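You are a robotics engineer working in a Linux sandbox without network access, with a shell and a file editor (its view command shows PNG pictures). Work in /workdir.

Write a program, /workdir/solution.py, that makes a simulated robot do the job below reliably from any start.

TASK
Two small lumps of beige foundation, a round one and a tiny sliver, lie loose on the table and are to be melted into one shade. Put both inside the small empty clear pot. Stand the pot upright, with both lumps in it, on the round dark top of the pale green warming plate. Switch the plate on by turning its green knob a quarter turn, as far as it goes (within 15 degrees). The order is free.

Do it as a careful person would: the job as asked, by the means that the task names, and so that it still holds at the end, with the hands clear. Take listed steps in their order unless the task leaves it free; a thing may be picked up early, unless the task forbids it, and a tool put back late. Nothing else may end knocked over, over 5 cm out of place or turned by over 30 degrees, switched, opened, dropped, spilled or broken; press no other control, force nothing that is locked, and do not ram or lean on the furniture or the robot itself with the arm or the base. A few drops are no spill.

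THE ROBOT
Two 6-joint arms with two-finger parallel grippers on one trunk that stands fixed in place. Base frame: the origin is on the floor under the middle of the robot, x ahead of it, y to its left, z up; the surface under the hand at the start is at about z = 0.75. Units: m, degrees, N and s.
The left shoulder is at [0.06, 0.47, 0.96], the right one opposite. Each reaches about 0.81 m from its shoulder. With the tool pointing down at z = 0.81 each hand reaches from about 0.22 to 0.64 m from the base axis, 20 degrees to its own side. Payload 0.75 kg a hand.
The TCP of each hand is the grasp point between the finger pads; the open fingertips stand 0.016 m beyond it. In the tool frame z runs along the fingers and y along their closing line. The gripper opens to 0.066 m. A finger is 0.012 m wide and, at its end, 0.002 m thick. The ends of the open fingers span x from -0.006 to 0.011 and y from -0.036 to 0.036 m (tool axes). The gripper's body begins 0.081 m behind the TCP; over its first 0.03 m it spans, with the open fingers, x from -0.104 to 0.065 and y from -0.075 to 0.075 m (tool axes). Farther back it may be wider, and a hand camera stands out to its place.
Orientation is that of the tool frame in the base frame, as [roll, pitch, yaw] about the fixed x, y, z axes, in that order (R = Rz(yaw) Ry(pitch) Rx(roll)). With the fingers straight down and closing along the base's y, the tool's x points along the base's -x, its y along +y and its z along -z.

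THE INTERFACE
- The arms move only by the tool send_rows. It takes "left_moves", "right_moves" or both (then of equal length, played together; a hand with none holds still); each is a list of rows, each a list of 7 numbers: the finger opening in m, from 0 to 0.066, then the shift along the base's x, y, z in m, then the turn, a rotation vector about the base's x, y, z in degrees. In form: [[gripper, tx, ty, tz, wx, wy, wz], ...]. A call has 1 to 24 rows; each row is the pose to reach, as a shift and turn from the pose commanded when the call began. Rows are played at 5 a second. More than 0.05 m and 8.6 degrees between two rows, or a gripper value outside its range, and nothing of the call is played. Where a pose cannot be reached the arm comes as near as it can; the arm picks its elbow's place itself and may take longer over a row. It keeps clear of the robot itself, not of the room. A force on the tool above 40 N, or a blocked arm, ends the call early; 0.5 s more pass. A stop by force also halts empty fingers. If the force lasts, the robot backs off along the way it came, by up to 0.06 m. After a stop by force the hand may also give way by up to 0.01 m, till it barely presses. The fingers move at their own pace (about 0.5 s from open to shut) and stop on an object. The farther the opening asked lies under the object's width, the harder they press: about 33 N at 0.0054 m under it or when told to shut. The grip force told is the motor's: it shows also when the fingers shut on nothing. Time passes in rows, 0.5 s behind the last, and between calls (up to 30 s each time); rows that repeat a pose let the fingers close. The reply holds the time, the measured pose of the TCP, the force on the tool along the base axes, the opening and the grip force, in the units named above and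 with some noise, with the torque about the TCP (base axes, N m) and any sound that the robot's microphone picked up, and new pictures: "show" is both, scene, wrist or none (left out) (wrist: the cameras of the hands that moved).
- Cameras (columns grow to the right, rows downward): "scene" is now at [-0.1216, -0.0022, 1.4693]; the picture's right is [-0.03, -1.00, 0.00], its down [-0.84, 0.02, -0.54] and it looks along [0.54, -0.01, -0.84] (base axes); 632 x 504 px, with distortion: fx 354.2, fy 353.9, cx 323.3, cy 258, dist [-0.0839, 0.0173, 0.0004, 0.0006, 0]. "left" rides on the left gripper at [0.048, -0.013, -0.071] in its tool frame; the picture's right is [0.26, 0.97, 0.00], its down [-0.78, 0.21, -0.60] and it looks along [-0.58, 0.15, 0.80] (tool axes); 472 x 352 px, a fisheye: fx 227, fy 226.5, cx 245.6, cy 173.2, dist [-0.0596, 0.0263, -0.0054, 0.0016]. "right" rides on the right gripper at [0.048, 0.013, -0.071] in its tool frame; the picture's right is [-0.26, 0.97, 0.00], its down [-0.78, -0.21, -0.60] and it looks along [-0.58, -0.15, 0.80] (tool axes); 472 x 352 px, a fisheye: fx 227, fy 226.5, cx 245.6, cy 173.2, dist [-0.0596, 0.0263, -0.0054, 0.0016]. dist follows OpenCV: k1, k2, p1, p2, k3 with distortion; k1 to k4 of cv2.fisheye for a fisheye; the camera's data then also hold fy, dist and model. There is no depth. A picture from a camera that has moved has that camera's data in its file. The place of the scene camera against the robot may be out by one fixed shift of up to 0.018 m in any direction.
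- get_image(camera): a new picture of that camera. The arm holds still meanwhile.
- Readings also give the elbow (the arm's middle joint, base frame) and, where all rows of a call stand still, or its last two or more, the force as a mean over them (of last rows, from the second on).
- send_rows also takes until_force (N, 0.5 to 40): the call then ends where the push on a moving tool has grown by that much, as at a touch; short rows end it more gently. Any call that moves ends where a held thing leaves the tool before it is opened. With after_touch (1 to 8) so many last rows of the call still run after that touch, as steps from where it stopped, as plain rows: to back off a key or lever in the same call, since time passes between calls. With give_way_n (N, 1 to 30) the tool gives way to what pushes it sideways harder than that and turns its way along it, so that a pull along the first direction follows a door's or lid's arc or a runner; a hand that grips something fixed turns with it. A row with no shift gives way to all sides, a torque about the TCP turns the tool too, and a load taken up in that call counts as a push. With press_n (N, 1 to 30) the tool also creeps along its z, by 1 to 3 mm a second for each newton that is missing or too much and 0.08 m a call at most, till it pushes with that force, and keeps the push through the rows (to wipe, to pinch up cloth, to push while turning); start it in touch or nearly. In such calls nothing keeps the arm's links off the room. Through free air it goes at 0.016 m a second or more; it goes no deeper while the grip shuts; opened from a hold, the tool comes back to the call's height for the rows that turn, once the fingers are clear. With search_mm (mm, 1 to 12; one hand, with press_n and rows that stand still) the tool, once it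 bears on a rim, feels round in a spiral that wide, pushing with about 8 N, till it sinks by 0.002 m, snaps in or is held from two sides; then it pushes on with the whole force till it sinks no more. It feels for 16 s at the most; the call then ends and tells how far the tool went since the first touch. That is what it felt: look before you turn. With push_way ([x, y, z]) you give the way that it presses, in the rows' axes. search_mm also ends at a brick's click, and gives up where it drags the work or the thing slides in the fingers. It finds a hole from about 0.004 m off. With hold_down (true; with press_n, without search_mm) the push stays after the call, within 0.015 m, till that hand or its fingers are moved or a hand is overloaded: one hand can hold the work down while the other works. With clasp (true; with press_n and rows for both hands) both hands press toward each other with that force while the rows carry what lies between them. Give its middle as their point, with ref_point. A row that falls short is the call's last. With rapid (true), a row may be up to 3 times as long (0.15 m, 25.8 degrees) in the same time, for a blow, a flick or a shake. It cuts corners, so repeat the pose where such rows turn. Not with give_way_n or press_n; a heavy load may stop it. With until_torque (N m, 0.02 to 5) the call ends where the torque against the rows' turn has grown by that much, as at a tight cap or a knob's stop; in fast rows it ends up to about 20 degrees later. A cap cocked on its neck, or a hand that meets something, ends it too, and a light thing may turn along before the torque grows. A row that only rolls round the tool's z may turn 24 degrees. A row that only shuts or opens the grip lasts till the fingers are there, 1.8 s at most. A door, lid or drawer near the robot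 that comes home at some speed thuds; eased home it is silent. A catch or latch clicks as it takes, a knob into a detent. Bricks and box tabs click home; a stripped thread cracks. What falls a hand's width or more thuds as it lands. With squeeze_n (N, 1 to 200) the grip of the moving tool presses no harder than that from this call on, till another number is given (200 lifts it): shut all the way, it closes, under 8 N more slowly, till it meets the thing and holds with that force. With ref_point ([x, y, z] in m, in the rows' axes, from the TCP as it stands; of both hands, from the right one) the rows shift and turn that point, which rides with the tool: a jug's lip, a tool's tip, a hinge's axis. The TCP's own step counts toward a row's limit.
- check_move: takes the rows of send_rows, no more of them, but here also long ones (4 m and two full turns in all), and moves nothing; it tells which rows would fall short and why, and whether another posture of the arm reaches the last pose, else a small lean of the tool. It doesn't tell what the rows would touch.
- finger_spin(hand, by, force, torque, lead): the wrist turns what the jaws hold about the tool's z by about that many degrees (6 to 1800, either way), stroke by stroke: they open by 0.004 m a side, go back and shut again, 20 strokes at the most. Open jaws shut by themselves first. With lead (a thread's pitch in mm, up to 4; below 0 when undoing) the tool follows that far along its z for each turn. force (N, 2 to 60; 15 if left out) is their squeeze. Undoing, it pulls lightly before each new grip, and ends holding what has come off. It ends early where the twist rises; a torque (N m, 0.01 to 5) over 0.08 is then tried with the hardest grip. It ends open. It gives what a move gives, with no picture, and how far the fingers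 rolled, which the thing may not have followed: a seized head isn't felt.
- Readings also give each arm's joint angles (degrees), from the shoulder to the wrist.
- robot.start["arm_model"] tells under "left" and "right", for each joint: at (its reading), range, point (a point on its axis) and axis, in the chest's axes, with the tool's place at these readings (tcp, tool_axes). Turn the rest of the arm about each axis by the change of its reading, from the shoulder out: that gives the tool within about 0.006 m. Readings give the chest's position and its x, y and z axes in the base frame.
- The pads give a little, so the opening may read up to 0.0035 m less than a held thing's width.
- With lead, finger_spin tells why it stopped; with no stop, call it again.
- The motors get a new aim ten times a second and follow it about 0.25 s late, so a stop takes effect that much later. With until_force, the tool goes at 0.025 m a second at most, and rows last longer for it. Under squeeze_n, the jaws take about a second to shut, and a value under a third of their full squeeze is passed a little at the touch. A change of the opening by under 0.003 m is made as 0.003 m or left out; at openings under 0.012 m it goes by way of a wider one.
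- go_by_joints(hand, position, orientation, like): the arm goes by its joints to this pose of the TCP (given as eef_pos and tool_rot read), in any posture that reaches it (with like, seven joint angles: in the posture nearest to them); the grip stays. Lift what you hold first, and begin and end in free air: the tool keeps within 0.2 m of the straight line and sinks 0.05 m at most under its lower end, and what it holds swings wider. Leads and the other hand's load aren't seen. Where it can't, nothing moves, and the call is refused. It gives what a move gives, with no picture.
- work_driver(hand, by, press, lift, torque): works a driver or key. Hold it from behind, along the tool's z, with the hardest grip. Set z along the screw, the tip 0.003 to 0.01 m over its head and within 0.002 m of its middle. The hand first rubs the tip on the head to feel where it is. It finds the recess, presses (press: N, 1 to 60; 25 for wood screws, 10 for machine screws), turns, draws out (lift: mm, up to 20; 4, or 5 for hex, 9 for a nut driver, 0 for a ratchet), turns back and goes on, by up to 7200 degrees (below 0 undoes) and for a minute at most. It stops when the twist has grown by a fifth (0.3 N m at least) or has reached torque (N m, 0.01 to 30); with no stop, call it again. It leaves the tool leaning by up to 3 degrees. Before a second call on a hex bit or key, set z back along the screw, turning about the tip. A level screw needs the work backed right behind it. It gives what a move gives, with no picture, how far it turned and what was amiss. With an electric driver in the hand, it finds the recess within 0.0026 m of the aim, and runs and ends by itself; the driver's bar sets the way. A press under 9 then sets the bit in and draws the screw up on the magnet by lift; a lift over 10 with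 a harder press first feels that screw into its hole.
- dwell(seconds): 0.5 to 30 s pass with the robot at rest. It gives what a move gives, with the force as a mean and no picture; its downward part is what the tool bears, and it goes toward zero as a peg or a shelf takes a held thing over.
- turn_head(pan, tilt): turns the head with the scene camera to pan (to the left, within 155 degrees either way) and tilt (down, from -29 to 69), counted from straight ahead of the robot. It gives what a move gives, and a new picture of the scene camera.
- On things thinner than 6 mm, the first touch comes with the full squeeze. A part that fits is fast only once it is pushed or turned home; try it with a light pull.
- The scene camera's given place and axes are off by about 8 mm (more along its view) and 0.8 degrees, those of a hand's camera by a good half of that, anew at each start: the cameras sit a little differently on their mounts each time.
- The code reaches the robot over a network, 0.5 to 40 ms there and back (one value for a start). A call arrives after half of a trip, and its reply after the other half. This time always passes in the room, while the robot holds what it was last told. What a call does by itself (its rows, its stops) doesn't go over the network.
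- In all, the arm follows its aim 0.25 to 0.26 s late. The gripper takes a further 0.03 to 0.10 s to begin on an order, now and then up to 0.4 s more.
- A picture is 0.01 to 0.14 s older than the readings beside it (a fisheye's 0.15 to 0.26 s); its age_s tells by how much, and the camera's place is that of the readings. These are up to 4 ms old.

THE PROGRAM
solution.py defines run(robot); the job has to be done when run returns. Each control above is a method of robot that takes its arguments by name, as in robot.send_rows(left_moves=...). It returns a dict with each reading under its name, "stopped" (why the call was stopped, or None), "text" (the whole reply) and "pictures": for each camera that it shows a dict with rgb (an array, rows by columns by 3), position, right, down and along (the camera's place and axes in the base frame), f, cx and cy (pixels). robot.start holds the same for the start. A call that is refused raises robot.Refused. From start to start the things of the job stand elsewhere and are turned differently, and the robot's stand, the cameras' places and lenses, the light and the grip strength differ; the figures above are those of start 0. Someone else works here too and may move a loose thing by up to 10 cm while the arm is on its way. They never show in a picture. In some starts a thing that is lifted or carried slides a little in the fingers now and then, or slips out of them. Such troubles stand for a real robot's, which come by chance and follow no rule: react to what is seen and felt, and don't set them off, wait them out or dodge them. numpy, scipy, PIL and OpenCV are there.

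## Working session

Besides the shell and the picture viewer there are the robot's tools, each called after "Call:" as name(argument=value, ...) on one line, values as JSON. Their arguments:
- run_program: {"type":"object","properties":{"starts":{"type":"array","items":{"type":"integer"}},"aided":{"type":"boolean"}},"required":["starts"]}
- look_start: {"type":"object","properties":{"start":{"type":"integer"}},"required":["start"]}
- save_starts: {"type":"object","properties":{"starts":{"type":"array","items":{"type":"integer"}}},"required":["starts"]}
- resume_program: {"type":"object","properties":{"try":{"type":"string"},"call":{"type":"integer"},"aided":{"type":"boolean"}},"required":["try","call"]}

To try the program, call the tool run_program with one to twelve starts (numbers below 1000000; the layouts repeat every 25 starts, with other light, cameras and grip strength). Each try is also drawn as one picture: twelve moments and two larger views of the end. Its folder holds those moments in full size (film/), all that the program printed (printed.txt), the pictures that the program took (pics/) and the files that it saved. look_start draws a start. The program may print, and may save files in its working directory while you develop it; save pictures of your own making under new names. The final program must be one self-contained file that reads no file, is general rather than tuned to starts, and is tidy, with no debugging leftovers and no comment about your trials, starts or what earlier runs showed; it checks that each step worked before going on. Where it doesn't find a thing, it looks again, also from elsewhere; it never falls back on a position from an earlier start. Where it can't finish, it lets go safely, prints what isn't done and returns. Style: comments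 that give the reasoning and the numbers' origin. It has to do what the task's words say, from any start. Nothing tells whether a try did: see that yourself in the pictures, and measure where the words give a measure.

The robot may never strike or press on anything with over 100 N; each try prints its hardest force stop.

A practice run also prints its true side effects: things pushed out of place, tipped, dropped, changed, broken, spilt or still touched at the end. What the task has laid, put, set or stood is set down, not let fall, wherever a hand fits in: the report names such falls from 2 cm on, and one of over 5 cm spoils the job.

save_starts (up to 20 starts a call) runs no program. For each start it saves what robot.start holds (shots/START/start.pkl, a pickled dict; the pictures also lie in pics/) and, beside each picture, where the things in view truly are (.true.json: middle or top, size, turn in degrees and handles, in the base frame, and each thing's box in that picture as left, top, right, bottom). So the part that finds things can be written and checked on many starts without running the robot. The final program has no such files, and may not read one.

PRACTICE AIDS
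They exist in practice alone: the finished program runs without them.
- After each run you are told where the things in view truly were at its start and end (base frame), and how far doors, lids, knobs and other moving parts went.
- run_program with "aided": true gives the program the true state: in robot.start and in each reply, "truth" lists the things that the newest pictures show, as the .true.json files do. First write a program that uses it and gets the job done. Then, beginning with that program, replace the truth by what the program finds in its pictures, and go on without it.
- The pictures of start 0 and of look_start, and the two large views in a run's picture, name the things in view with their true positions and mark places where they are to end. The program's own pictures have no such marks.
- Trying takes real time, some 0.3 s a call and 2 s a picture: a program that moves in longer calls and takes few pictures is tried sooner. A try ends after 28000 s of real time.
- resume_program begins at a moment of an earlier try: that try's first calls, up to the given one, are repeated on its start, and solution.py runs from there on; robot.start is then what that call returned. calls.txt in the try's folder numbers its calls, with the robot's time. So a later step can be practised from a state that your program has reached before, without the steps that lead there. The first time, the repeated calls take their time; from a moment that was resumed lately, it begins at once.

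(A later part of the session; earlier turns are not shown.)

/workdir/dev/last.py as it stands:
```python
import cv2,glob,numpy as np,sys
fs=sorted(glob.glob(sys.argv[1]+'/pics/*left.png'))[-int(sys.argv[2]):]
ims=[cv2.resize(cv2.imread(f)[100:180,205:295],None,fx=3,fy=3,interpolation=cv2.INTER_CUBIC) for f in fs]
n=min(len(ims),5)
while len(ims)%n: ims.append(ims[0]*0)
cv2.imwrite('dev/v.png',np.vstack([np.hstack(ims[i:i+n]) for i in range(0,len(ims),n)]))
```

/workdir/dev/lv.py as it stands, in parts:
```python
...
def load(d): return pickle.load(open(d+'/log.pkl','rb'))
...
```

Call:
run_program(starts=[1,4,5,6,7,8], aided=true)

```text
start 1: the program ran to its end; ended at 381 s after 273 calls; force stops 0; side effects: none; picture: runs/022_start1/film.png
truly, at the start (base frame, m): almond foundation piece middle [0.269, 0.1, 0.753]; sample pot middle [0.255, 0.152, 0.758], turned -94.0 degrees; sand foundation piece middle [0.289, 0.02, 0.756]; warming plate top [0.657, 0.249, 0.774], turned -58.0 degrees; warming plate knob middle [0.619, 0.188, 0.779], turned to 0.0 degrees (shut 0.0, open 90.0); foundation brush middle [0.435, 0.203, 0.757], turned 88.0 degrees; green cosmetic spatula middle [0.489, -0.067, 0.756], turned 6.0 degrees; small lip brush middle [0.466, 0.19, 0.754], turned 93.0 degrees; warming plate middle [0.646, 0.242, 0.762], turned -58.0 degrees; palette lid middle [0.64, -0.1, 0.762], turned to -0.0 degrees (shut 0.0, open 175.0); black makeup palette middle [0.64, -0.1, 0.756], turned -89.0 degrees; sand cream pan middle [0.662, -0.073, 0.756], turned -90.0 degrees; white work board middle [0.57, -0.245, 0.751], turned -88.0 degrees; sand foundation stick middle [0.613, -0.228, 0.784], turned 90.0 degrees
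truly, at the end (base frame, m): sample pot middle [0.255, 0.152, 0.758], turned -94.0 degrees; sand foundation piece middle [0.323, -0.004, 0.756]; warming plate knob middle [0.62, 0.183, 0.779], turned to 89.9 degrees (shut 0.0, open 90.0); green cosmetic spatula middle [0.489, -0.067, 0.756], turned 6.0 degrees; metal tamper middle [0.525, 0.12, 0.775], turned -90.0 degrees; foundation brush middle [0.435, 0.203, 0.757], turned 88.0 degrees; small lip brush middle [0.466, 0.19, 0.754], turned 93.0 degrees; palette lid middle [0.64, -0.1, 0.762], turned to -0.0 degrees (shut 0.0, open 175.0); black makeup palette middle [0.64, -0.1, 0.756], turned -89.0 degrees; white work board middle [0.57, -0.245, 0.751], turned -88.0 degrees; sand foundation stick middle [0.613, -0.228, 0.784], turned 90.0 degrees; cocoa cream pan middle [0.691, -0.071, 0.756], turned -90.0 degrees; amber cream pan middle [0.692, -0.1, 0.756], turned -90.0 degrees; honey cream pan middle [0.691, -0.128, 0.756], turned -90.0 degrees; almond foundation stick middle [0.616, -0.27, 0.784], turned 90.0 degrees; warming plate middle [0.646, 0.236, 0.762], turned -59.0 degrees
truly, parts that move: warming plate knob turns from 0 (shut) to 90 (open) degrees: 0 at the start, 0 to 90 on the way, 89.9 at the end; palette lid turns from 0 (shut) to 175 (open) degrees: -0 at the start, -0 to -0 on the way, -0 at the end; sand foundation slides from 0 (shut) to 15 (open) mm: -0 at the start, -0 to -0 on the way, -0 at the end; top organiser drawer slides from 0 (shut) to 90 (open) mm: 0 at the start, 0 to 0 on the way, 0 at the end; middle organiser drawer slides from 0 (shut) to 90 (open) mm: 0 at the start, 0 to 0 on the way, 0 at the end; bottom organiser drawer slides from 0 (shut) to 90 (open) mm: 0 at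 the start, 0 to 0 on the way, 0 at the end
Setback: the round did not come up
Setback: the round did not come up
Setback: the round did not come up
Setback: the round did not come up
Setback: the round did not come up
Not done: the round is not in the pot; the pot is not on the plate

start 4: the program ran to its end; ended at 318 s after 214 calls; force stops 0; side effects: none; picture: runs/022_start4/film.png
truly, at the start (base frame, m): almond foundation piece middle [0.297, -0.084, 0.753]; sample pot middle [0.432, -0.062, 0.758], turned 28.0 degrees; sand foundation piece middle [0.254, -0.154, 0.756]; warming plate top [0.662, -0.199, 0.774], turned -108.0 degrees; warming plate knob middle [0.591, -0.21, 0.779], turned to 0.0 degrees (shut 0.0, open 90.0); green cosmetic spatula middle [0.334, -0.358, 0.756], turned -39.0 degrees; metal tamper middle [0.491, -0.251, 0.775], turned -135.0 degrees; palette lid middle [0.417, -0.488, 0.762], turned to -0.0 degrees (shut 0.0, open 175.0); black makeup palette middle [0.417, -0.488, 0.756], turned -134.0 degrees; sand cream pan middle [0.452, -0.484, 0.756], turned -135.0 degrees; cocoa cream pan middle [0.473, -0.503, 0.756], turned -135.0 degrees; sand foundation middle [0.308, -0.559, 0.797], slid to -0.0 (shut 0.0, open 0.015); amber cream pan middle [0.454, -0.525, 0.756], turned -135.0 degrees; sand foundation stick middle [0.308, -0.559, 0.784], turned 45.0 degrees; honey cream pan middle [0.433, -0.544, 0.756], turned -135.0 degrees; small lip brush middle [0.499, -0.159, 0.754], turned 48.0 degrees
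truly, at the end (base frame, m): sample pot middle [0.671, -0.207, 0.783], turned -4.0 degrees; sand foundation piece middle [0.671, -0.21, 0.784]; warming plate top [0.662, -0.197, 0.774], turned -111.0 degrees; warming plate knob middle [0.591, -0.205, 0.779], turned to 90.0 degrees (shut 0.0, open 90.0); sand foundation middle [0.308, -0.559, 0.797], slid to -0.0 (shut 0.0, open 0.015); almond foundation middle [0.28, -0.591, 0.797], slid to -0.0 (shut 0.0, open 0.015); sand foundation stick middle [0.308, -0.559, 0.784], turned 45.0 degrees; honey foundation middle [0.255, -0.622, 0.797], slid to -0.0 (shut 0.0, open 0.015); almond foundation stick middle [0.28, -0.591, 0.784], turned 45.0 degrees; sand stick cap middle [0.35, -0.6, 0.781], turned 45.0 degrees; white work board middle [0.265, -0.541, 0.751], turned -133.0 degrees; honey foundation stick middle [0.255, -0.622, 0.784], turned 45.0 degrees; toffee foundation middle [0.229, -0.644, 0.797], slid to -0.0 (shut 0.0, open 0.015); almond stick cap middle [0.321, -0.632, 0.781], turned 45.0 degrees; palette lid middle [0.417, -0.488, 0.762], turned to -0.0 degrees (shut 0.0, open 175.0); green cosmetic spatula middle [0.334, -0.358, 0.756], turned -39.0 degrees
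truly, parts that move: warming plate knob turns from 0 (shut) to 90 (open) degrees: 0 at the start, 0 to 90 on the way, 90 at the end; palette lid turns from 0 (shut) to 175 (open) degrees: -0 at the start, -0 to -0 on the way, -0 at the end; sand foundation slides from 0 (shut) to 15 (open) mm: -0 at the start, -0 to -0 on the way, -0 at the end; almond foundation slides from 0 (shut) to 15 (open) mm: -0 at the start, -0 to -0 on the way, -0 at the end; honey foundation slides from 0 (shut) to 15 (open) mm: -0 at the start, -0 to -0 on the way, -0 at the end; toffee foundation slides from 0 (shut) to 15 (open) mm: -0 at the start, -0 to -0 on the way, -0 at the end; sand stick twist base turns from 0 (shut) to 900 (open) degrees: -0 at the start, -0 to -0 on the way, -0 at the end; top organiser drawer slides from 0 (shut) to 90 (open) mm: 0 at the start, 0 to 0 on the way, 0 at the end

start 5: the program ran to its end; ended at 600 s after 429 calls; force stops 0; side effects: none; picture: runs/022_start5/film.png
truly, at the start (base frame, m): almond foundation piece middle [0.269, 0.1, 0.753]; sample pot middle [0.286, -0.013, 0.758], turned -78.0 degrees; sand foundation piece middle [0.289, 0.02, 0.756]; warming plate top [0.768, 0.229, 0.774], turned -87.0 degrees; warming plate knob middle [0.706, 0.194, 0.779], turned to 0.0 degrees (shut 0.0, open 90.0); foundation brush middle [0.435, 0.203, 0.757], turned 88.0 degrees; small lip brush middle [0.465, 0.191, 0.754], turned 93.0 degrees; metal tamper middle [0.525, 0.12, 0.775], turned -90.0 degrees; green cosmetic spatula middle [0.489, -0.067, 0.756], turned 6.0 degrees
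truly, at the end (base frame, m): sample pot middle [0.755, 0.226, 0.783], turned -29.0 degrees; sand foundation piece middle [0.757, 0.228, 0.784]; warming plate top [0.762, 0.226, 0.774], turned -89.0 degrees; warming plate knob middle [0.698, 0.194, 0.779], turned to 90.0 degrees (shut 0.0, open 90.0); foundation brush middle [0.435, 0.203, 0.757], turned 88.0 degrees; amber foundation middle [0.623, -0.379, 0.797], slid to -0.0 (shut 0.0, open 0.015); cocoa foundation stick middle [0.63, -0.456, 0.784], turned 90.0 degrees; chestnut foundation stick middle [0.627, -0.415, 0.784], turned 90.0 degrees; amber foundation stick middle [0.623, -0.379, 0.784], turned 90.0 degrees; small lip brush middle [0.465, 0.191, 0.754], turned 93.0 degrees
truly, parts that move: warming plate knob turns from 0 (shut) to 90 (open) degrees: 0 at the start, 0 to 90 on the way, 90 at the end; cocoa foundation slides from 0 (shut) to 15 (open) mm: -0 at the start, -0 to -0 on the way, -0 at the end; chestnut foundation slides from 0 (shut) to 15 (open) mm: -0 at the start, -0 to -0 on the way, -0 at the end; amber foundation slides from 0 (shut) to 15 (open) mm: -0 at the start, -0 to -0 on the way, -0 at the end; toffee foundation slides from 0 (shut) to 15 (open) mm: -0 at the start, -0 to -0 on the way, -0 at the end; palette lid turns from 0 (shut) to 175 (open) degrees: -0 at the start, -0 to -0 on the way, -0 at the end; sand foundation slides from 0 (shut) to 15 (open) mm: -0 at the start, -0 to -0 on the way, -0 at the end; sand stick twist base turns from 0 (shut) to 900 (open) degrees: -0 at the start, -0 to -0 on the way, -0 at the end
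Setback: the sliver is not to be seen in the pot
Setback: the sliver did not come up
Setback: a move ended early: out of reach

start 6: the program ran to its end; ended at 632 s after 431 calls; force stops 0; side effects: none; picture: runs/022_start6/film.png
truly, at the start (base frame, m): almond foundation piece middle [0.269, 0.1, 0.753]; sample pot middle [0.362, -0.021, 0.758], turned 158.0 degrees; sand foundation piece middle [0.289, 0.02, 0.756]; warming plate top [0.67, 0.16, 0.774], turned -58.0 degrees; warming plate knob middle [0.633, 0.099, 0.779], turned to 0.0 degrees (shut 0.0, open 90.0); foundation brush middle [0.435, 0.203, 0.757], turned 88.0 degrees; small lip brush middle [0.466, 0.19, 0.754], turned 93.0 degrees; metal tamper middle [0.525, 0.12, 0.775], turned -90.0 degrees; green cosmetic spatula middle [0.489, -0.067, 0.756], turned 6.0 degrees; warming plate middle [0.659, 0.153, 0.762], turned -58.0 degrees
truly, at the end (base frame, m): sample pot middle [0.672, 0.153, 0.783], turned -168.0 degrees; sand foundation piece middle [0.672, 0.15, 0.784]; warming plate top [0.675, 0.151, 0.774], turned -65.0 degrees; warming plate knob middle [0.63, 0.095, 0.779], turned to 90.0 degrees (shut 0.0, open 90.0); foundation brush middle [0.435, 0.203, 0.757], turned 88.0 degrees; small lip brush middle [0.466, 0.19, 0.754], turned 93.0 degrees; cocoa foundation stick middle [0.63, -0.456, 0.784], turned 90.0 degrees; chestnut foundation stick middle [0.626, -0.415, 0.784], turned 90.0 degrees; amber foundation stick middle [0.623, -0.379, 0.784], turned 90.0 degrees; toffee foundation stick middle [0.617, -0.344, 0.784], turned 90.0 degrees
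truly, parts that move: warming plate knob turns from 0 (shut) to 90 (open) degrees: 0 at the start, 0 to 90 on the way, 90 at the end; palette lid turns from 0 (shut) to 175 (open) degrees: -0 at the start, -0 to -0 on the way, -0 at the end; sand foundation slides from 0 (shut) to 15 (open) mm: -0 at the start, -0 to -0 on the way, -0 at the end; top organiser drawer slides from 0 (shut) to 90 (open) mm: 0 at the start, 0 to 0 on the way, 0 at the end; middle organiser drawer slides from 0 (shut) to 90 (open) mm: 0 at the start, 0 to 0 on the way, 0 at the end; bottom organiser drawer slides from 0 (shut) to 90 (open) mm: 0 at the start, 0 to 0 on the way, 0 at the end; sand stick twist base turns from 0 (shut) to 900 (open) degrees: -0 at the start, -0 to -0 on the way, -0 at the end
Setback: the sliver is not to be seen in the pot
Setback: the sliver is not to be seen in the pot

start 7: the program ran to its end; ended at 425 s after 302 calls; force stops 0; side effects: none; picture: runs/022_start7/film.png
truly, at the start (base frame, m): almond foundation piece middle [0.319, 0.1, 0.753]; sample pot middle [0.417, 0.127, 0.758], turned -101.0 degrees; sand foundation piece middle [0.339, 0.02, 0.756]; warming plate top [0.819, 0.229, 0.774], turned -170.0 degrees; warming plate knob middle [0.776, 0.286, 0.779], turned to -0.0 degrees (shut 0.0, open 90.0); green cosmetic spatula middle [0.539, -0.067, 0.756], turned 6.0 degrees; foundation brush middle [0.485, 0.203, 0.757], turned 88.0 degrees; metal tamper middle [0.575, 0.12, 0.775], turned -90.0 degrees; small lip brush middle [0.516, 0.19, 0.754], turned 93.0 degrees; white work board middle [0.62, -0.245, 0.751], turned -88.0 degrees; sand foundation stick middle [0.663, -0.228, 0.784], turned 90.0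 degrees; palette lid middle [0.69, -0.1, 0.762], turned to -0.0 degrees (shut 0.0, open 175.0); black makeup palette middle [0.69, -0.1, 0.756], turned -89.0 degrees; almond foundation stick middle [0.666, -0.27, 0.784], turned 90.0 degrees; sand cream pan middle [0.712, -0.073, 0.756], turned -90.0 degrees; honey foundation middle [0.67, -0.31, 0.797], slid to -0.0 (shut 0.0, open 0.015)
truly, at the end (base frame, m): sample pot middle [0.771, 0.242, 0.783], turned -74.0 degrees; sand foundation piece middle [0.77, 0.246, 0.784]; warming plate top [0.783, 0.238, 0.774], turned -163.0 degrees; warming plate knob middle [0.733, 0.289, 0.779], turned to 90.0 degrees (shut 0.0, open 90.0); foundation brush middle [0.485, 0.203, 0.757], turned 88.0 degrees
truly, parts that move: warming plate knob turns from 0 (shut) to 90 (open) degrees: -0 at the start, -0 to 90 on the way, 90 at the end; palette lid turns from 0 (shut) to 175 (open) degrees: -0 at the start, -0 to -0 on the way, -0 at the end; honey foundation slides from 0 (shut) to 15 (open) mm: -0 at the start, -0 to -0 on the way, -0 at the end; sand foundation slides from 0 (shut) to 15 (open) mm: -0 at the start, -0 to -0 on the way, -0 at the end; sand stick twist base turns from 0 (shut) to 900 (open) degrees: -0 at the start, -0 to -0 on the way, -0 at the end; top organiser drawer slides from 0 (shut) to 90 (open) mm: 0 at the start, 0 to 0 on the way, 0 at the end; middle organiser drawer slides from 0 (shut) to 90 (open) mm: 0 at the start, 0 to 0 on the way, 0 at the end; bottom organiser drawer slides from 0 (shut) to 90 (open) mm: 0 at the start, 0 to 0 on the way, 0 at the end
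Setback: a move ended early: out of reach

start 8: the program ran to its end; ended at 549 s after 379 calls; force stops 0; side effects: none; picture: runs/022_start8/film.png
truly, at the start (base frame, m): almond foundation piece middle [0.319, 0.05, 0.753]; sample pot middle [0.277, -0.033, 0.758], turned 175.0 degrees; sand foundation piece middle [0.339, -0.03, 0.756]; warming plate top [0.659, 0.196, 0.774], turned -61.0 degrees; warming plate knob middle [0.618, 0.137, 0.779], turned to 0.0 degrees (shut 0.0, open 90.0); foundation brush middle [0.485, 0.153, 0.757], turned 88.0 degrees; small lip brush middle [0.515, 0.141, 0.754], turned 93.0 degrees; metal tamper middle [0.575, 0.07, 0.775], turned -90.0 degrees; warming plate middle [0.647, 0.189, 0.762], turned -61.0 degrees; green cosmetic spatula middle [0.539, -0.117, 0.756], turned 6.0 degrees
truly, at the end (base frame, m): almond foundation piece middle [0.274, -0.073, 0.751]; sample pot middle [0.656, 0.189, 0.783], turned -142.0 degrees; sand foundation piece middle [0.651, 0.189, 0.783]; warming plate top [0.659, 0.185, 0.774], turned -65.0 degrees; warming plate knob middle [0.615, 0.129, 0.779], turned to 90.0 degrees (shut 0.0, open 90.0)
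truly, parts that move: warming plate knob turns from 0 (shut) to 90 (open) degrees: 0 at the start, 0 to 90 on the way, 90 at the end; palette lid turns from 0 (shut) to 175 (open) degrees: -0 at the start, -0 to -0 on the way, -0 at the end; top organiser drawer slides from 0 (shut) to 90 (open) mm: 0 at the start, 0 to 0 on the way, 0 at the end; middle organiser drawer slides from 0 (shut) to 90 (open) mm: 0 at the start, 0 to 0 on the way, 0 at the end; sand stick twist base turns from 0 (shut) to 900 (open) degrees: -0 at the start, -0 to -0 on the way, -0 at the end; bottom organiser drawer slides from 0 (shut) to 90 (open) mm: 0 at the start, 0 to 0 on the way, 0 at the end
Setback: the sliver is not to be seen in the pot
Setback: the sliver is not to be seen in the pot
The sliver is not on the table, so it is taken to lie hidden in the pot.
```

```bash
cd /workdir; for s in 1 5 6 8; do echo == $s; grep -vE "\] (knob|turned|pot \[|cam)" runs/022_start$s/dbg.txt | cut -c1-170 | head -52; done
```

```text
== 1
[3] survey 0 [('sliver', [307.0, 119.0]), ('round', [326.0, 38.0]), ('pot', [292.0, 172.0])] [[706.0, 270.0], [664.0, 212.0]]
[5] round [275.1  18.1 756. ] [15.3 15.8] 1.00 0
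[7] round [274.7  20.1 756. ] [14.3 15.9] 1.00 0
[25] offsets [-0.49  0.14  4.69  0.2   0.22 -0.53 29.19  8.21] [ 0.24  0.21  0.71  0.16 -1.62 -0.5   0.27  0.17  0.51  0.1   0.05  0.11  0.27 -0.09]
[25] true [14.8  8.3  0. ]
[25] shift [-22.6  -9.8   0. ]
[27] survey 0 [('sliver', [285.0, 109.0]), ('round', [304.0, 28.0]), ('pot', [268.0, 162.0])] [[682.0, 262.0], [640.0, 204.0]]
[84] in pot 0.0 0.0 true [ 14. -52.  -5.] [  34. -132.   -2.]
[86] sliver [282.1 108.7 753. ] [3.  9.5] 1.00 175
[91] sliver [282.3 109.9 753. ] [ 3.8 10.5] 1.00 176
[98] touch [755.4 755.3 753.  752.6 752.6 752.5]
[100] down 36.75 [-0.5 -0.6  2.8] 4.4
[102] !! stopped in row 3 (left hand): the held thing left the tool; the commanded pose is now the measured one 1.6 3.0 [-1.1  0.8 -0.8]
[103] grip sliver 50 90 1.4 2.7 [ 0.4 -0.5 -0.4]
[104] lifted 1.4 1.8
[117] release [-0.6 -0.9  0.4] 1.4 dip 90
[121] clinging 0.0 true z 756.0
[124] in pot 95.25 [2.7 7.3 7. ] true [ 3.  8. -2.] [  34. -132.   -2.]
[126] round [303.  28. 756.] [14.6 15.9] 1.00 176
[131] round [302.7  29.4 756. ] [15.3 16.8] 1.00 176
[141] touch [754.8 753.4 752.5 750.4 750.3 750.3 750.3]
[143] down 223.75 [2.8 0.3 5.9] 16.2
[146] grip round 0 90 14.3 1.5 [-1.5 -1.3 -0.2]
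[147] lifted 14.2 1.3
[148] SETBACK the round did not come up
[152] survey 0 [('round', [285.0, 5.0]), ('sliver', [273.0, 170.0])] [[684.0, 256.0], [642.0, 198.0]]
[154] in pot 94.0 [2.7 7.4 7. ] true [ 3.  8. -2.] [  15. -154.   -2.]
[156] round [286.2   5.  756. ] [14.7 17.1] 1.00 176
[161] round [286.2   5.8 756. ] [15.3 18.2] 1.00 176
[171] touch [752.9 749.6 749.6 749.5 749.5]
[173] down 241.25 [-0.7 -4.2  6.1] 16.1
[176] grip round 0 90 12.1 2.2 [-0.7 -0.6 -0.7]
[177] lifted 12.0 2.0
[178] SETBACK the round did not come up
[182] survey 0 [('round', [292.0, 17.0]), ('sliver', [273.0, 170.0])] [[684.0, 256.0], [642.0, 198.0]]
[184] in pot 93.75 [2.7 7.5 7. ] true [ 3.  8. -2.] [  22. -143.   -1.]
[186] round [292.9  16.9 756. ] [17.1 18.3] 1.00 176
[188] round [292.1  17.5 756. ] [16.8 18.4] 1.00 176
[193] round [291.4  18.2 756. ] [16.9 19.2] 1.00 176
[202] touch [754.5 754.2 750.7 750.1 750.1 750.1]
[204] down 262.0 [ 0.5 -3.4  6. ] 17.5
[207] grip round 0 90 12.6 2.1 [ 0.9 -0.4  0.3]
[208] lifted 12.6 1.9
[209] SETBACK the round did not come up
[213] survey 0 [('round', [316.0, 1.0]), ('sliver', [274.0, 170.0])] [[684.0, 256.0], [642.0, 198.0]]
[215] in pot 93.75 [2.9 7.5 7. ] true [ 3.  8. -2.] [  45. -159.   -1.]
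[217] round [316.8   1.9 756. ] [13.7 17.7] 1.00 176
[222] round [315.9   1.8 756. ] [14.  18.9] 1.00 176
[232] touch [757.1 757.  756.  752.6 751.2 750.9 750.4 750.4]
[234] down 236.0 [-0.3 -1.7  5.9] 15.0
[238] grip round 0 90 11.4 2.4 [-0.   0.8 -0.2]
[239] lifted 11.3 2.7
== 5
[3] survey 0 [('sliver', [275.0, 78.0]), ('pot', [290.0, -38.0]), ('round', [294.0, -4.0])] [[782.0, 202.0], [717.0, 170.0]]
[5] round [290.1  38.3 756. ] [15.2 16.2] 1.00 0
[7] round [289.3  36.3 756. ] [15.1 16.1] 1.00 0
[25] offsets [ -0.38   0.05  -1.67  -2.04  -0.43  -1.2    2.78 -20.04] [-0.01 -0.12  0.   -0.36 -0.    0.12  0.02  0.03 -0.43  0.81 -0.51 -0.71 -0.33  0.09]
[25] true [ 3.1 -3.7  0. ]
[25] shift [-2.2 20.2  0. ]
[27] survey 0 [('sliver', [273.0, 98.0]), ('pot', [288.0, -18.0]), ('round', [292.0, 16.0])] [[780.0, 224.0], [715.0, 192.0]]
[84] in pot 0.0 0.0 true [-17. 113.  -5.] [ 3. 33. -2.]
[86] sliver [273.5  97.2 753. ] [3.2 9.7] 1.00 177
[91] sliver [272.4  97.  753. ] [ 3.8 10.3] 1.00 179
[99] touch [754.6 752.1 752.1 752.1 752.1]
[101] down 39.5 [-0.5 -0.4  3. ] 4.8
[103] grip sliver 60 90 1.8 2.3 [ 0.4 -0.8  0.3]
[104] lifted 1.8 1.8
[106] !! stopped in row 2 (left hand): the held thing left the tool; the commanded pose is now the measured one 1.8 2.1 [-1.  -0.3  4.9]
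[113] release [-0.3 -0.8 -0.3] 1.4 dip 88
[117] clinging 0.0 true z 751.0
[125] in pot 0.0 0.0 true [72. 21. -7.] [ 3. 33. -2.]
[125] SETBACK the sliver is not to be seen in the pot
[129] survey 0 [('sliver', [361.0, 3.0]), ('pot', [288.0, -18.0]), ('round', [292.0, 16.0])] [[774.0, 222.0], [709.0, 190.0]]
[136] in pot 0.0 0.0 true [72. 21. -7.] [ 3. 33. -2.]
[139] sliver [358.8   5.7 753. ] [ 7.7 12.9] 1.00 -145
[141] sliver [360.    3.6 753. ] [ 8.1 14.1] 1.00 -148
[146] sliver [359.6   2.8 753. ] [ 8.7 13.6] 1.00 -147
[155] touch [754.1 754.  753.4 751.6 751.3 751.2 751.2]
[157] down 100.5 [-1.3 -2.1  2.3] 9.9
[160] grip sliver 80 84 1.1 0.1 [-0.2 -0.   0.8]
[161] lifted 0.7 0.0
[162] SETBACK the sliver did not come up
[166] survey 0 [('sliver', [354.0, 9.0]), ('pot', [288.0, -18.0]), ('round', [292.0, 16.0])] [[774.0, 222.0], [709.0, 190.0]]
[173] in pot 0.0 0.0 true [65. 26. -7.] [ 3. 33. -2.]
[176] sliver [352.6   9.6 753. ] [ 7.7 15.7] 1.00 169
[181] sliver [352.4   8.1 753. ] [ 7.9 15.7] 1.00 170
[191] touch [754.6 753.8 753.3 750.3 750.3 750.3 750.2]
[193] down 108.5 [ 1.2 -2.8  3. ] 9.0
[196] !! stopped in row 3 (left hand): the held thing left the tool; the commanded pose is now the measured one 2.2 2.1 [  9.5 -14.5   1.5]
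[197] grip sliver 50 90 1.8 1.5 [ 1.  -1.6  2.4]
[198] lifted 1.8 2.4
[212] release [-2.  -0.7  1.2] 1.8 dip 88
[216] clinging 0.0 true z 757.0
[219] in pot 47.0 [-8.8 -3.7  7. ] true [-9. -4. -1.] [ 3. 33. -2.]
[221] round [290.7  16.5 756. ] [14.6 15.7] 1.00 170
[224] shift pot [340.  50. 750.]
[228] pot check 29.75
[241] touch [755.3 755.6 752.5 752.3 750.7 750.6 750.6 750.6]
[248] grip pot 0 90 29.9 9.8 [-1.9 -1.3  0.7]
[249] lifted 29.9 10.0
[262] touch [763.9 763.4 760.8 760.3 758.  757.8 757.  753.8 751.7 751.7 751.6 751.5]
[263] set down 1.5 [-6.   0.1  1.6] 29.9 [-56.29  56.64  65.44   0.1   61.3    1.5 ]
[267] round [290.3  16.5 756. ] [14.5 15.8] 1.00 170
[272] round [291.3  17.3 756. ] [15.2 16.7] 1.00 170
[287] touch [758.  757.9 756.7 756.2 751.6 751.3 750.3 749.8 749.3 749.3]
== 6
[3] survey 0 [('pot', [370.0, -34.0]), ('sliver', [278.0, 91.0]), ('round', [296.0, 10.0])] [[688.0, 144.0], [646.0, 86.0]]
[5] round [284.2   3.7 756. ] [14.6 15.6] 1.00 0
[7] round [282.9   5.7 756. ] [14.5 15.6] 1.00 0
[25] offsets [-0.79  0.45  0.26  1.87  0.57 -0.31  0.25 15.02] [ 0.1   0.05  0.32 -0.72 -0.97  0.05  1.1   0.37 -0.45  0.39 -0.29 -0.56 -0.36  0.44]
[25] true [-5.9  0.7  0. ]
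[25] shift [-13.3  11.    0. ]
[27] survey 0 [('sliver', [265.0, 102.0]), ('pot', [356.0, -22.0]), ('round', [283.0, 21.0])] [[674.0, 156.0], [632.0, 98.0]]
[78] in pot 0.0 0.0 true [-93. 121.  -5.] [-73.  41.  -2.]
[80] sliver [264.  100.5 753. ] [3.2 9.7] 1.00 178
[85] sliver [263.2 100.8 753. ] [ 3.8 10.3] 1.00 177
[91] touch [755.  753.5 752.2 752.1 752.1]
[93] down 40.25 [ 0.  -1.5  2.9] 4.7
[95] grip sliver 60 90 2.1 2.0 [ 0.9 -0.1 -0.1]
[96] lifted 1.9 1.9
[107] release [ 0.7 -0.3  0.6] 1.7 dip 79
[111] clinging 34.0 true z 751.0
[120] release [ 0.4 -0.4 -0.6] 2.1 dip 79
[124] clinging 31.0 true z 751.0
[133] release [ 0.5 -0.7  0.5] 0.8 dip 79
[137] clinging 32.75 true z 751.0
[148] release [ 0.9 -0.6 -0.3] 1.7 dip 79
[152] clinging 32.0 true z 751.0
[158] release [-0.1 -0.2 -0. ] 1.3 dip 79
[162] clinging 33.0 true z 751.0
[169] release [ 0.3 -1.  -0.5] 2.1 dip 79
[173] clinging 30.25 true z 751.0
[182] in pot 0.0 0.0 true [ 42. -20.  -7.] [-71.  39.  -2.]
[182] SETBACK the sliver is not to be seen in the pot
[186] survey 0 [('round', [283.0, 21.0]), ('pot', [356.0, -20.0]), ('sliver', [396.0, -41.0])] [[678.0, 148.0], [632.0, 93.0]]
[193] in pot 0.0 0.0 true [ 42. -20.  -7.] [-71.  39.  -2.]
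[196] sliver [394.9 -38.4 753. ] [ 7.3 12.5] 1.00 -176
[198] sliver [394.2 -38.3 753. ] [ 7.9 13.2] 1.00 -177
[200] shift pot [340.  10. 750.]
[214] touch [755.7 754.  753.8 751.7 751.7 751.6 751.5]
[217] grip pot 0 84 29.6 9.6 [-0.3 -0.6 -0.6]
[218] lifted 29.6 10.1
[229] touch [763.9 763.2 759.  758.9 758.8 754.2 752.4 752.4 752.  751.2]
[230] set down 0.7 [-2.2  2.8  0.8] 29.6 [-58.88  59.33  60.92   0.2   53.4   -0.9 ]
[234] sliver [394.2 -38.4 753. ] [ 7.7 13.2] 1.00 -177
[239] sliver [393.  -38.8 753. ] [ 7.8 11.9] 1.00 -173
[246] touch [755.5 753.  752.3 752.3 752.2]
[248] down 71.0 [-2.4  0.9  1.3] 11.0
[250] grip sliver 30 71 2.1 0.1 [-0.5  0.5 -0.4]
[251] lifted 2.1 0.1
[264] release [ 0.1 -0.6 -0.2] 2.1 dip 88
[268] clinging 0.0 true z 751.0
[276] in pot 0.0 0.0 true [ 47. -60.  -7.] [-55.   8.  -2.]
[276] SETBACK the sliver is not to be seen in the pot
[280] survey 0 [('pot', [338.0, 12.0]), ('round', [283.0, 21.0]), ('sliver', [386.0, -51.0])] [[680.0, 146.0], [630.0, 94.0]]
[287] in pot 0.0 0.0 true [48.  1. -7.] [-54.  69.  -2.]
[290] sliver [385.8 -45.4 753. ] [ 6.9 12.1] 1.00 73
[292] sliver [383.7 -48.  753. ] [ 7.8 13. ] 1.00 76
== 8
[3] survey 0 [('sliver', [331.0, 36.0]), ('pot', [288.0, -48.0]), ('round', [351.0, -44.0])] [[670.0, 178.0], [624.0, 123.0]]
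[9] round [344.  -16.6 756. ] [14.8 16.3] 1.00 0
[11] round [343.1 -16.8 756. ] [14.5 15.9] 1.00 0
[29] offsets [ -0.49  -0.13  -3.81  -0.95  -0.45  -0.63  -9.66 -24.48] [ 0.29 -0.1   0.13 -0.28 -0.51  0.35  0.72  0.32 -0.13 -0.46  0.09 -0.33 -0.23  0.25]
[29] true [ -5.5 -11.3   0. ]
[29] shift [-17.2   3.1   0. ]
[31] survey 0 [('sliver', [313.0, 38.0]), ('round', [333.0, -41.0]), ('pot', [270.0, -44.0])] [[650.0, 184.0], [608.0, 126.0]]
[90] in pot 0.0 0.0 true [42. 83. -5.] [62.  3. -2.]
[92] sliver [316.3  38.7 753. ] [3.2 9.4] 1.00 175
[97] sliver [315.5  39.7 753. ] [3.6 9.9] 1.00 176
[104] touch [754.4 753.6 751.9 751.9 751.9 751.9]
[106] down 38.25 [-1.4 -0.2  3. ] 4.8
[109] grip sliver 50 90 1.9 1.8 [-0.   0.1 -0.6]
[110] lifted 1.9 1.1
[118] release [-0.2  0.1  0.3] 1.6 dip 84
[122] clinging 0.0 true z 751.0
[130] in pot 0.0 0.0 true [23. 16. -7.] [62.  3. -2.]
[130] SETBACK the sliver is not to be seen in the pot
[134] survey 0 [('round', [333.0, -41.0]), ('pot', [270.0, -44.0]), ('sliver', [293.0, -29.0])] [[652.0, 172.0], [606.0, 117.0]]
[141] in pot 0.0 0.0 true [23. 16. -7.] [62.  3. -2.]
[144] sliver [292.3 -26.6 753. ] [ 7.8 12.5] 1.00 158
[146] sliver [293.1 -26.9 753. ] [ 7.7 12.9] 1.00 159
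[148] shift pot [330.  20. 750.]
[159] touch [754.8 752.4 751.8 750.4 750.3 750.4]
[166] grip pot -50 89 29.4 10.0 [ 0.5 -0.7 -0. ]
[167] lifted 29.4 9.2
[178] touch [762.6 761.7 758.3 757.1 756.3 756.1 752.1 751.8 751.8 751.5]
[179] set down 1.4 [-2.3  3.1  1.3] 29.8 [-58.99  59.48  60.62   2.7   61.5   51.1 ]
[183] sliver [293.  -26.6 753. ] [ 7.7 12.9] 1.00 159
[188] sliver [291.7 -27.2 753. ] [ 8.  12.6] 1.00 157
[199] touch [755.3 755.2 753.2 752.1 750.1 750.1 750.1 750.1]
[201] down 89.75 [-0.8 -0.7  3.1] 9.3
[204] grip sliver 40 90 3.5 1.0 [ 0.6  0.2 -0.3]
[205] !! stopped in row 5 (left hand): the held thing left the tool; the commanded pose is now the measured one 1.9 0.0 [ 1.1 -2.5  0.2]
[206] lifted 1.9 0.2
[220] release [-1.  -1.5  2.7] 1.9 dip 90
[224] clinging 0.0 true z 751.0
[232] in pot 0.0 0.0 true [ -58. -107.   -7.] [  7. -64.  -2.]
[232] SETBACK the sliver is not to be seen in the pot
[238] survey -22 [('round', [266.0, -84.0]), ('round', [333.0, -41.0]), ('pot', [326.0, 22.0]), ('pot', [328.0, 28.0]), ('round', [268.0, -78.0]), ('round', [336.0, -36.0
[245] in pot 0.0 0.0 true [ -19. -154.   -7.] [  46. -111.   -2.]
[254] sliver [337.5 -40.9 753. ] [ 8.4 17. ] 0.61 110
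[258] sliver [269.8 -79.  753. ] [ 8.3 14.1] 0.65 175
[264] sliver [274.  -84.1 753. ] [ 6.8 17.6] 0.83 173
[274] sliver [267.6 -84.5 753. ] [ 9.3 17.4] 0.84 175
[288] round [333.4 -42.1 756. ] [14.8 16.2] 1.00 175
[293] round [332.5 -40.1 756. ] [15.4 17.2] 1.00 175
[301] touch [755.8 755.4 750.6 750.6 750.6 750.5]
[303] down 231.25 [ 0.  -1.9  5.1] 16.5
[306] grip round 0 82 14.4 1.4 [ 1.3 -0.6  0.4]
[307] lifted 14.4 1.4
[328] release [0.  0.4 0. ] 14.4 dip 90
```

```bash
cd /workdir && cat > dev/tr.py <<'E'
import sys,pickle,numpy as np
L=[e for e in pickle.load(open(sys.argv[1]+'/log.pkl','rb')) if e[0]!='tag']
for i in range(int(sys.argv[2]),int(sys.argv[3])+1):
    n,k,o=L[i]
    if n!='send_rows': print(i,n,[(t['name'][:4],np.round(np.array(t['centre'])*1000).tolist(),t.get('tilt','')) for t in o.get('truth') or [] if 'piece' in t['name'] or 'pot' in t['name']]); continue
    h='left' if 'left_moves' in k else 'right'; r=np.array(k[h+'_moves'])
    print(i,len(r),'t',o['clock'],np.round(np.array(o[h+'_eef_pos'])*1000,1).tolist(),'cmd %.1f'%(r[-1,0]*1000),k.get('squeeze_n',''),'gap %.1f'%(o[h+'_finger_gap']*1000),o[h+'_grasp_force'],(o['stopped'] or '')[:60],o.get('sound',''))
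E
python3 dev/tr.py runs/022_start5 101 117; python3 dev/tr.py runs/022_start6 93 111;  python3 dev/tr.py runs/022_start8 106 122
```

```text
101 get_image [('almo', [269.0, 100.0, 753.0], ''), ('samp', [286.0, -13.0, 758.0], 0), ('sand', [289.0, 20.0, 756.0], '')]
102 6 t 167.3 [275.9, 105.6, 766.8] cmd 28.0  gap 28.1 0.0  
103 3 t 169.8 [276.3, 104.7, 767.7] cmd 1.5 1.5 gap 1.8 2.3  
104 8 t 171.9 [276.9, 104.9, 796.7] cmd 1.5  gap 1.8 1.8  
105 get_image [('almo', [270.0, 99.0, 782.0], ''), ('samp', [286.0, -13.0, 758.0], 0), ('sand', [289.0, 20.0, 756.0], '')]
106 7 t 172.9 [277.4, 104.4, 803.2] cmd 1.5  gap 1.8 2.1 stopped in row 2 (left hand): the held thing left the tool;  
107 7 t 174.9 [277.9, 102.0, 812.6] cmd 1.5  gap 1.8 2.1  
108 16 t 178.7 [300.2, -25.3, 811.2] cmd 1.5  gap 1.4 1.8  
109 get_image [('almo', [295.0, -28.0, 797.0], ''), ('samp', [286.0, -13.0, 758.0], 0), ('sand', [289.0, 20.0, 756.0], '')]
110 8 t 180.8 [292.2, -12.8, 795.2] cmd 1.5  gap 1.4 2.0  
111 4 t 182.2 [291.3, -12.7, 796.0] cmd 1.5  gap 1.4 1.9  
112 4 t 183.5 [291.0, -11.2, 795.0] cmd 1.5  gap 1.4 1.1  
113 9 t 185.8 [290.6, -11.1, 777.8] cmd 1.5  gap 1.4 2.1  
114 3 t 187.6 [290.4, -11.0, 777.6] cmd 7.9 200 gap 7.2 0.1  
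115 8 t 189.7 [291.7, -14.8, 808.6] cmd 7.9  gap 7.2 0.1  
116 3 t 191.0 [291.6, -14.6, 808.5] cmd 40.0 200 gap 40.3 0.0  
117 get_image [('almo', [358.0, 8.0, 751.0], ''), ('samp', [286.0, -13.0, 758.0], 0), ('sand', [289.0, 20.0, 756.0], '')]
93 get_image [('almo', [269.0, 100.0, 753.0], ''), ('samp', [362.0, -21.0, 758.0], 0), ('sand', [289.0, 20.0, 756.0], '')]
94 6 t 152.8 [269.9, 94.1, 765.0] cmd 28.0  gap 28.3 0.1  
95 3 t 155.3 [269.8, 94.2, 764.9] cmd 1.5 1.5 gap 2.1 2.0  
96 8 t 157.5 [268.4, 95.8, 793.7] cmd 1.5  gap 1.9 1.9  
97 get_image [('almo', [268.0, 102.0, 782.0], ''), ('samp', [362.0, -21.0, 758.0], 0), ('sand', [289.0, 20.0, 756.0], '')]
98 7 t 159.5 [269.9, 93.3, 809.5] cmd 1.5  gap 1.9 1.3  
99 16 t 163.3 [367.0, -42.3, 807.8] cmd 1.5  gap 1.7 1.4  
100 get_image [('almo', [370.0, -35.0, 794.0], ''), ('samp', [362.0, -21.0, 758.0], 0), ('sand', [289.0, 20.0, 756.0], '')]
101 8 t 165.6 [360.1, -27.3, 793.3] cmd 1.5  gap 1.7 1.6  
102 4 t 167.0 [358.5, -28.2, 794.5] cmd 1.5  gap 1.7 1.4  
103 9 t 169.5 [359.1, -26.0, 777.7] cmd 1.5  gap 1.7 0.9  
104 4 t 170.8 [358.2, -26.2, 776.3] cmd 1.5  gap 1.7 1.6  
105 4 t 172.1 [359.4, -27.9, 779.3] cmd 1.5  gap 1.7 1.6  
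106 4 t 173.5 [359.4, -27.9, 779.1] cmd 1.5  gap 1.7 0.9  
107 4 t 174.8 [359.2, -27.4, 778.3] cmd 1.5  gap 1.7 0.9  
108 3 t 176.2 [359.3, -27.7, 778.2] cmd 8.2 200 gap 7.6 0.1  
109 8 t 178.3 [358.8, -27.3, 802.9] cmd 8.2  gap 7.6 0.1  
110 3 t 179.6 [358.8, -27.3, 802.8] cmd 40.0 200 gap 39.5 0.1  
111 get_image [('almo', [402.0, -39.0, 751.0], ''), ('samp', [362.0, -21.0, 758.0], 0), ('sand', [289.0, 20.0, 756.0], '')]
106 get_image [('almo', [319.0, 50.0, 753.0], ''), ('samp', [277.0, -33.0, 758.0], 0), ('sand', [339.0, -30.0, 756.0], '')]
107 6 t 168.4 [325.7, 48.3, 764.0] cmd 28.0  gap 28.2 0.1  
108 4 t 169.7 [325.1, 49.7, 764.0] cmd 28.0  gap 28.2 0.0  
109 3 t 172.2 [325.2, 49.7, 764.1] cmd 1.5 1.5 gap 1.9 1.8  
110 8 t 174.3 [326.4, 48.6, 795.3] cmd 1.5  gap 1.9 1.1  
111 get_image [('almo', [321.0, 49.0, 784.0], ''), ('samp', [277.0, -33.0, 758.0], 0), ('sand', [339.0, -30.0, 756.0], '')]
112 7 t 176.3 [327.3, 49.0, 809.4] cmd 1.5  gap 1.9 1.9  
113 14 t 179.6 [285.9, -48.3, 807.3] cmd 1.5  gap 1.6 1.9  
114 get_image [('almo', [283.0, -47.0, 797.0], ''), ('samp', [277.0, -33.0, 758.0], 0), ('sand', [339.0, -30.0, 756.0], '')]
115 8 t 181.8 [279.9, -35.3, 790.7] cmd 1.5  gap 1.6 1.2  
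116 4 t 183.1 [279.9, -35.6, 792.5] cmd 1.5  gap 1.6 1.5  
117 9 t 185.4 [279.4, -34.9, 774.1] cmd 1.5  gap 1.6 1.5  
118 4 t 186.8 [279.6, -35.4, 776.3] cmd 1.5  gap 1.6 1.8  
119 3 t 187.9 [279.7, -35.5, 776.4] cmd 8.1 200 gap 7.4 0.0  
120 8 t 190.0 [280.7, -36.6, 804.6] cmd 8.1  gap 7.4 0.2  
121 3 t 191.7 [280.7, -36.7, 804.5] cmd 40.0 200 gap 40.3 0.0  
122 get_image [('almo', [300.0, -17.0, 751.0], ''), ('samp', [277.0, -33.0, 758.0], 0), ('sand', [339.0, -30.0, 756.0], '')]
```

```bash
cd /workdir && cat > solution.py <<'E'
import numpy as np
def run(robot):
    def row(g, z=0, y=0, w=0, wx=0): return [g, 0, y, z, wx, 0, w]
    def see(t):
        q = robot.get_image(camera='left')
        T = {t['name']: t for t in q['truth']}
        a = T.get('almond foundation piece')
        print(t, a and 'sample pot' in T and (np.round((np.array(a['centre']) - T['sample pot']['centre']) * 1000), np.round(np.ptp(a['corners'], axis=0) * 1000), a['top_z']))
    def go(t, rows, **k):
        r = robot.send_rows(left_moves=rows, **k); see(t)
    g = 0.0079
    see('held')
    go('open', [row(g)] * 3, squeeze_n=200)
    go('up', [row(g, z) for z in (0.004, 0.008)])
    go('up', [row(g, z) for z in (0.004, 0.008)])
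    go('up', [row(g, z) for z in (0.004, 0.012)])
    robot.dwell(seconds=3); see('dwell')
    go('wide', [row(0.04)] * 3, squeeze_n=200)
E
```

```text
(no output)
```

Call:
resume_program(try="022_start5", call=113, aided=true)

```text
start 5: the program ran to its end; ended at 196 s after 13 calls; force stops 0; side effects: piece is still touched; picture: runs/023_start5/film.png
truly, at the start (base frame, m): almond foundation piece middle [0.269, 0.1, 0.753]; sample pot middle [0.286, -0.013, 0.758], turned -78.0 degrees; sand foundation piece middle [0.289, 0.02, 0.756]; warming plate top [0.768, 0.229, 0.774], turned -87.0 degrees; warming plate knob middle [0.706, 0.194, 0.779], turned to 0.0 degrees (shut 0.0, open 90.0); foundation brush middle [0.435, 0.203, 0.757], turned 88.0 degrees; small lip brush middle [0.465, 0.191, 0.754], turned 93.0 degrees; metal tamper middle [0.525, 0.12, 0.775], turned -90.0 degrees; green cosmetic spatula middle [0.489, -0.067, 0.756], turned 6.0 degrees
truly, at the end (base frame, m): almond foundation piece middle [0.302, -0.012, 0.77]; sample pot middle [0.286, -0.013, 0.758], turned -78.0 degrees; sand foundation piece middle [0.289, 0.02, 0.756]; warming plate top [0.762, 0.226, 0.774], turned -89.0 degrees; warming plate knob middle [0.698, 0.194, 0.779], turned to 90.0 degrees (shut 0.0, open 90.0); green cosmetic spatula middle [0.489, -0.067, 0.756], turned 6.0 degrees; foundation brush middle [0.435, 0.203, 0.757], turned 88.0 degrees; metal tamper middle [0.525, 0.12, 0.775], turned -90.0 degrees; small lip brush middle [0.465, 0.191, 0.754], turned 93.0 degrees; palette lid middle [0.64, -0.1, 0.762], turned to -0.0 degrees (shut 0.0, open 175.0); black makeup palette middle [0.64, -0.1, 0.756], turned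 -89.0 degrees; white work board middle [0.57, -0.245, 0.751], turned -88.0 degrees; sand cream pan middle [0.662, -0.073, 0.756], turned -90.0 degrees; sand foundation middle [0.613, -0.227, 0.797], slid to -0.0 (shut 0.0, open 0.015); sand foundation stick middle [0.613, -0.227, 0.784], turned 90.0 degrees; cocoa cream pan middle [0.691, -0.071, 0.756], turned -90.0 degrees
truly, parts that move: warming plate knob turns from 0 (shut) to 90 (open) degrees: 0 at the start, 0 to 90 on the way, 90 at the end; cocoa foundation slides from 0 (shut) to 15 (open) mm: -0 at the start, -0 to -0 on the way, -0 at the end; chestnut foundation slides from 0 (shut) to 15 (open) mm: -0 at the start, -0 to -0 on the way, -0 at the end; amber foundation slides from 0 (shut) to 15 (open) mm: -0 at the start, -0 to -0 on the way, -0 at the end; toffee foundation slides from 0 (shut) to 15 (open) mm: -0 at the start, -0 to -0 on the way, -0 at the end; palette lid turns from 0 (shut) to 175 (open) degrees: -0 at the start, -0 to -0 on the way, -0 at the end; sand foundation slides from 0 (shut) to 15 (open) mm: -0 at the start, -0 to -0 on the way, -0 at the end; top organiser drawer slides from 0 (shut) to 90 (open) mm: 0 at the start, 0 to 0 on the way, 0 at the end
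held (array([ 0., -1.,  5.]), array([ 5., 10.,  5.]), 0.767)
open (array([ 0., -2.,  5.]), array([9., 6., 1.]), 0.766)
up (array([-1., -1.,  6.]), array([10.,  6.,  1.]), 0.768)
up (array([-2.,  2.,  7.]), array([10.,  6.,  1.]), 0.768)
up (array([-2.,  2., 17.]), array([10.,  6.,  2.]), 0.779)
dwell (array([-1.,  1., 19.]), array([9., 6., 2.]), 0.781)
wide (array([16.,  1., 12.]), array([8., 9., 6.]), 0.775)
```

```bash
cd /workdir && d=$(ls -d runs/* | tail -1); sed -i 's/\[100:180,205:295\],None,fx=3,fy=3/[70:190,185:315],None,fx=2.4,fy=2.4/; s/n=min(len(ims),5)/n=min(len(ims),4)/' dev/last.py; python3 dev/last.py $d 7
```

```text
(no output)
```

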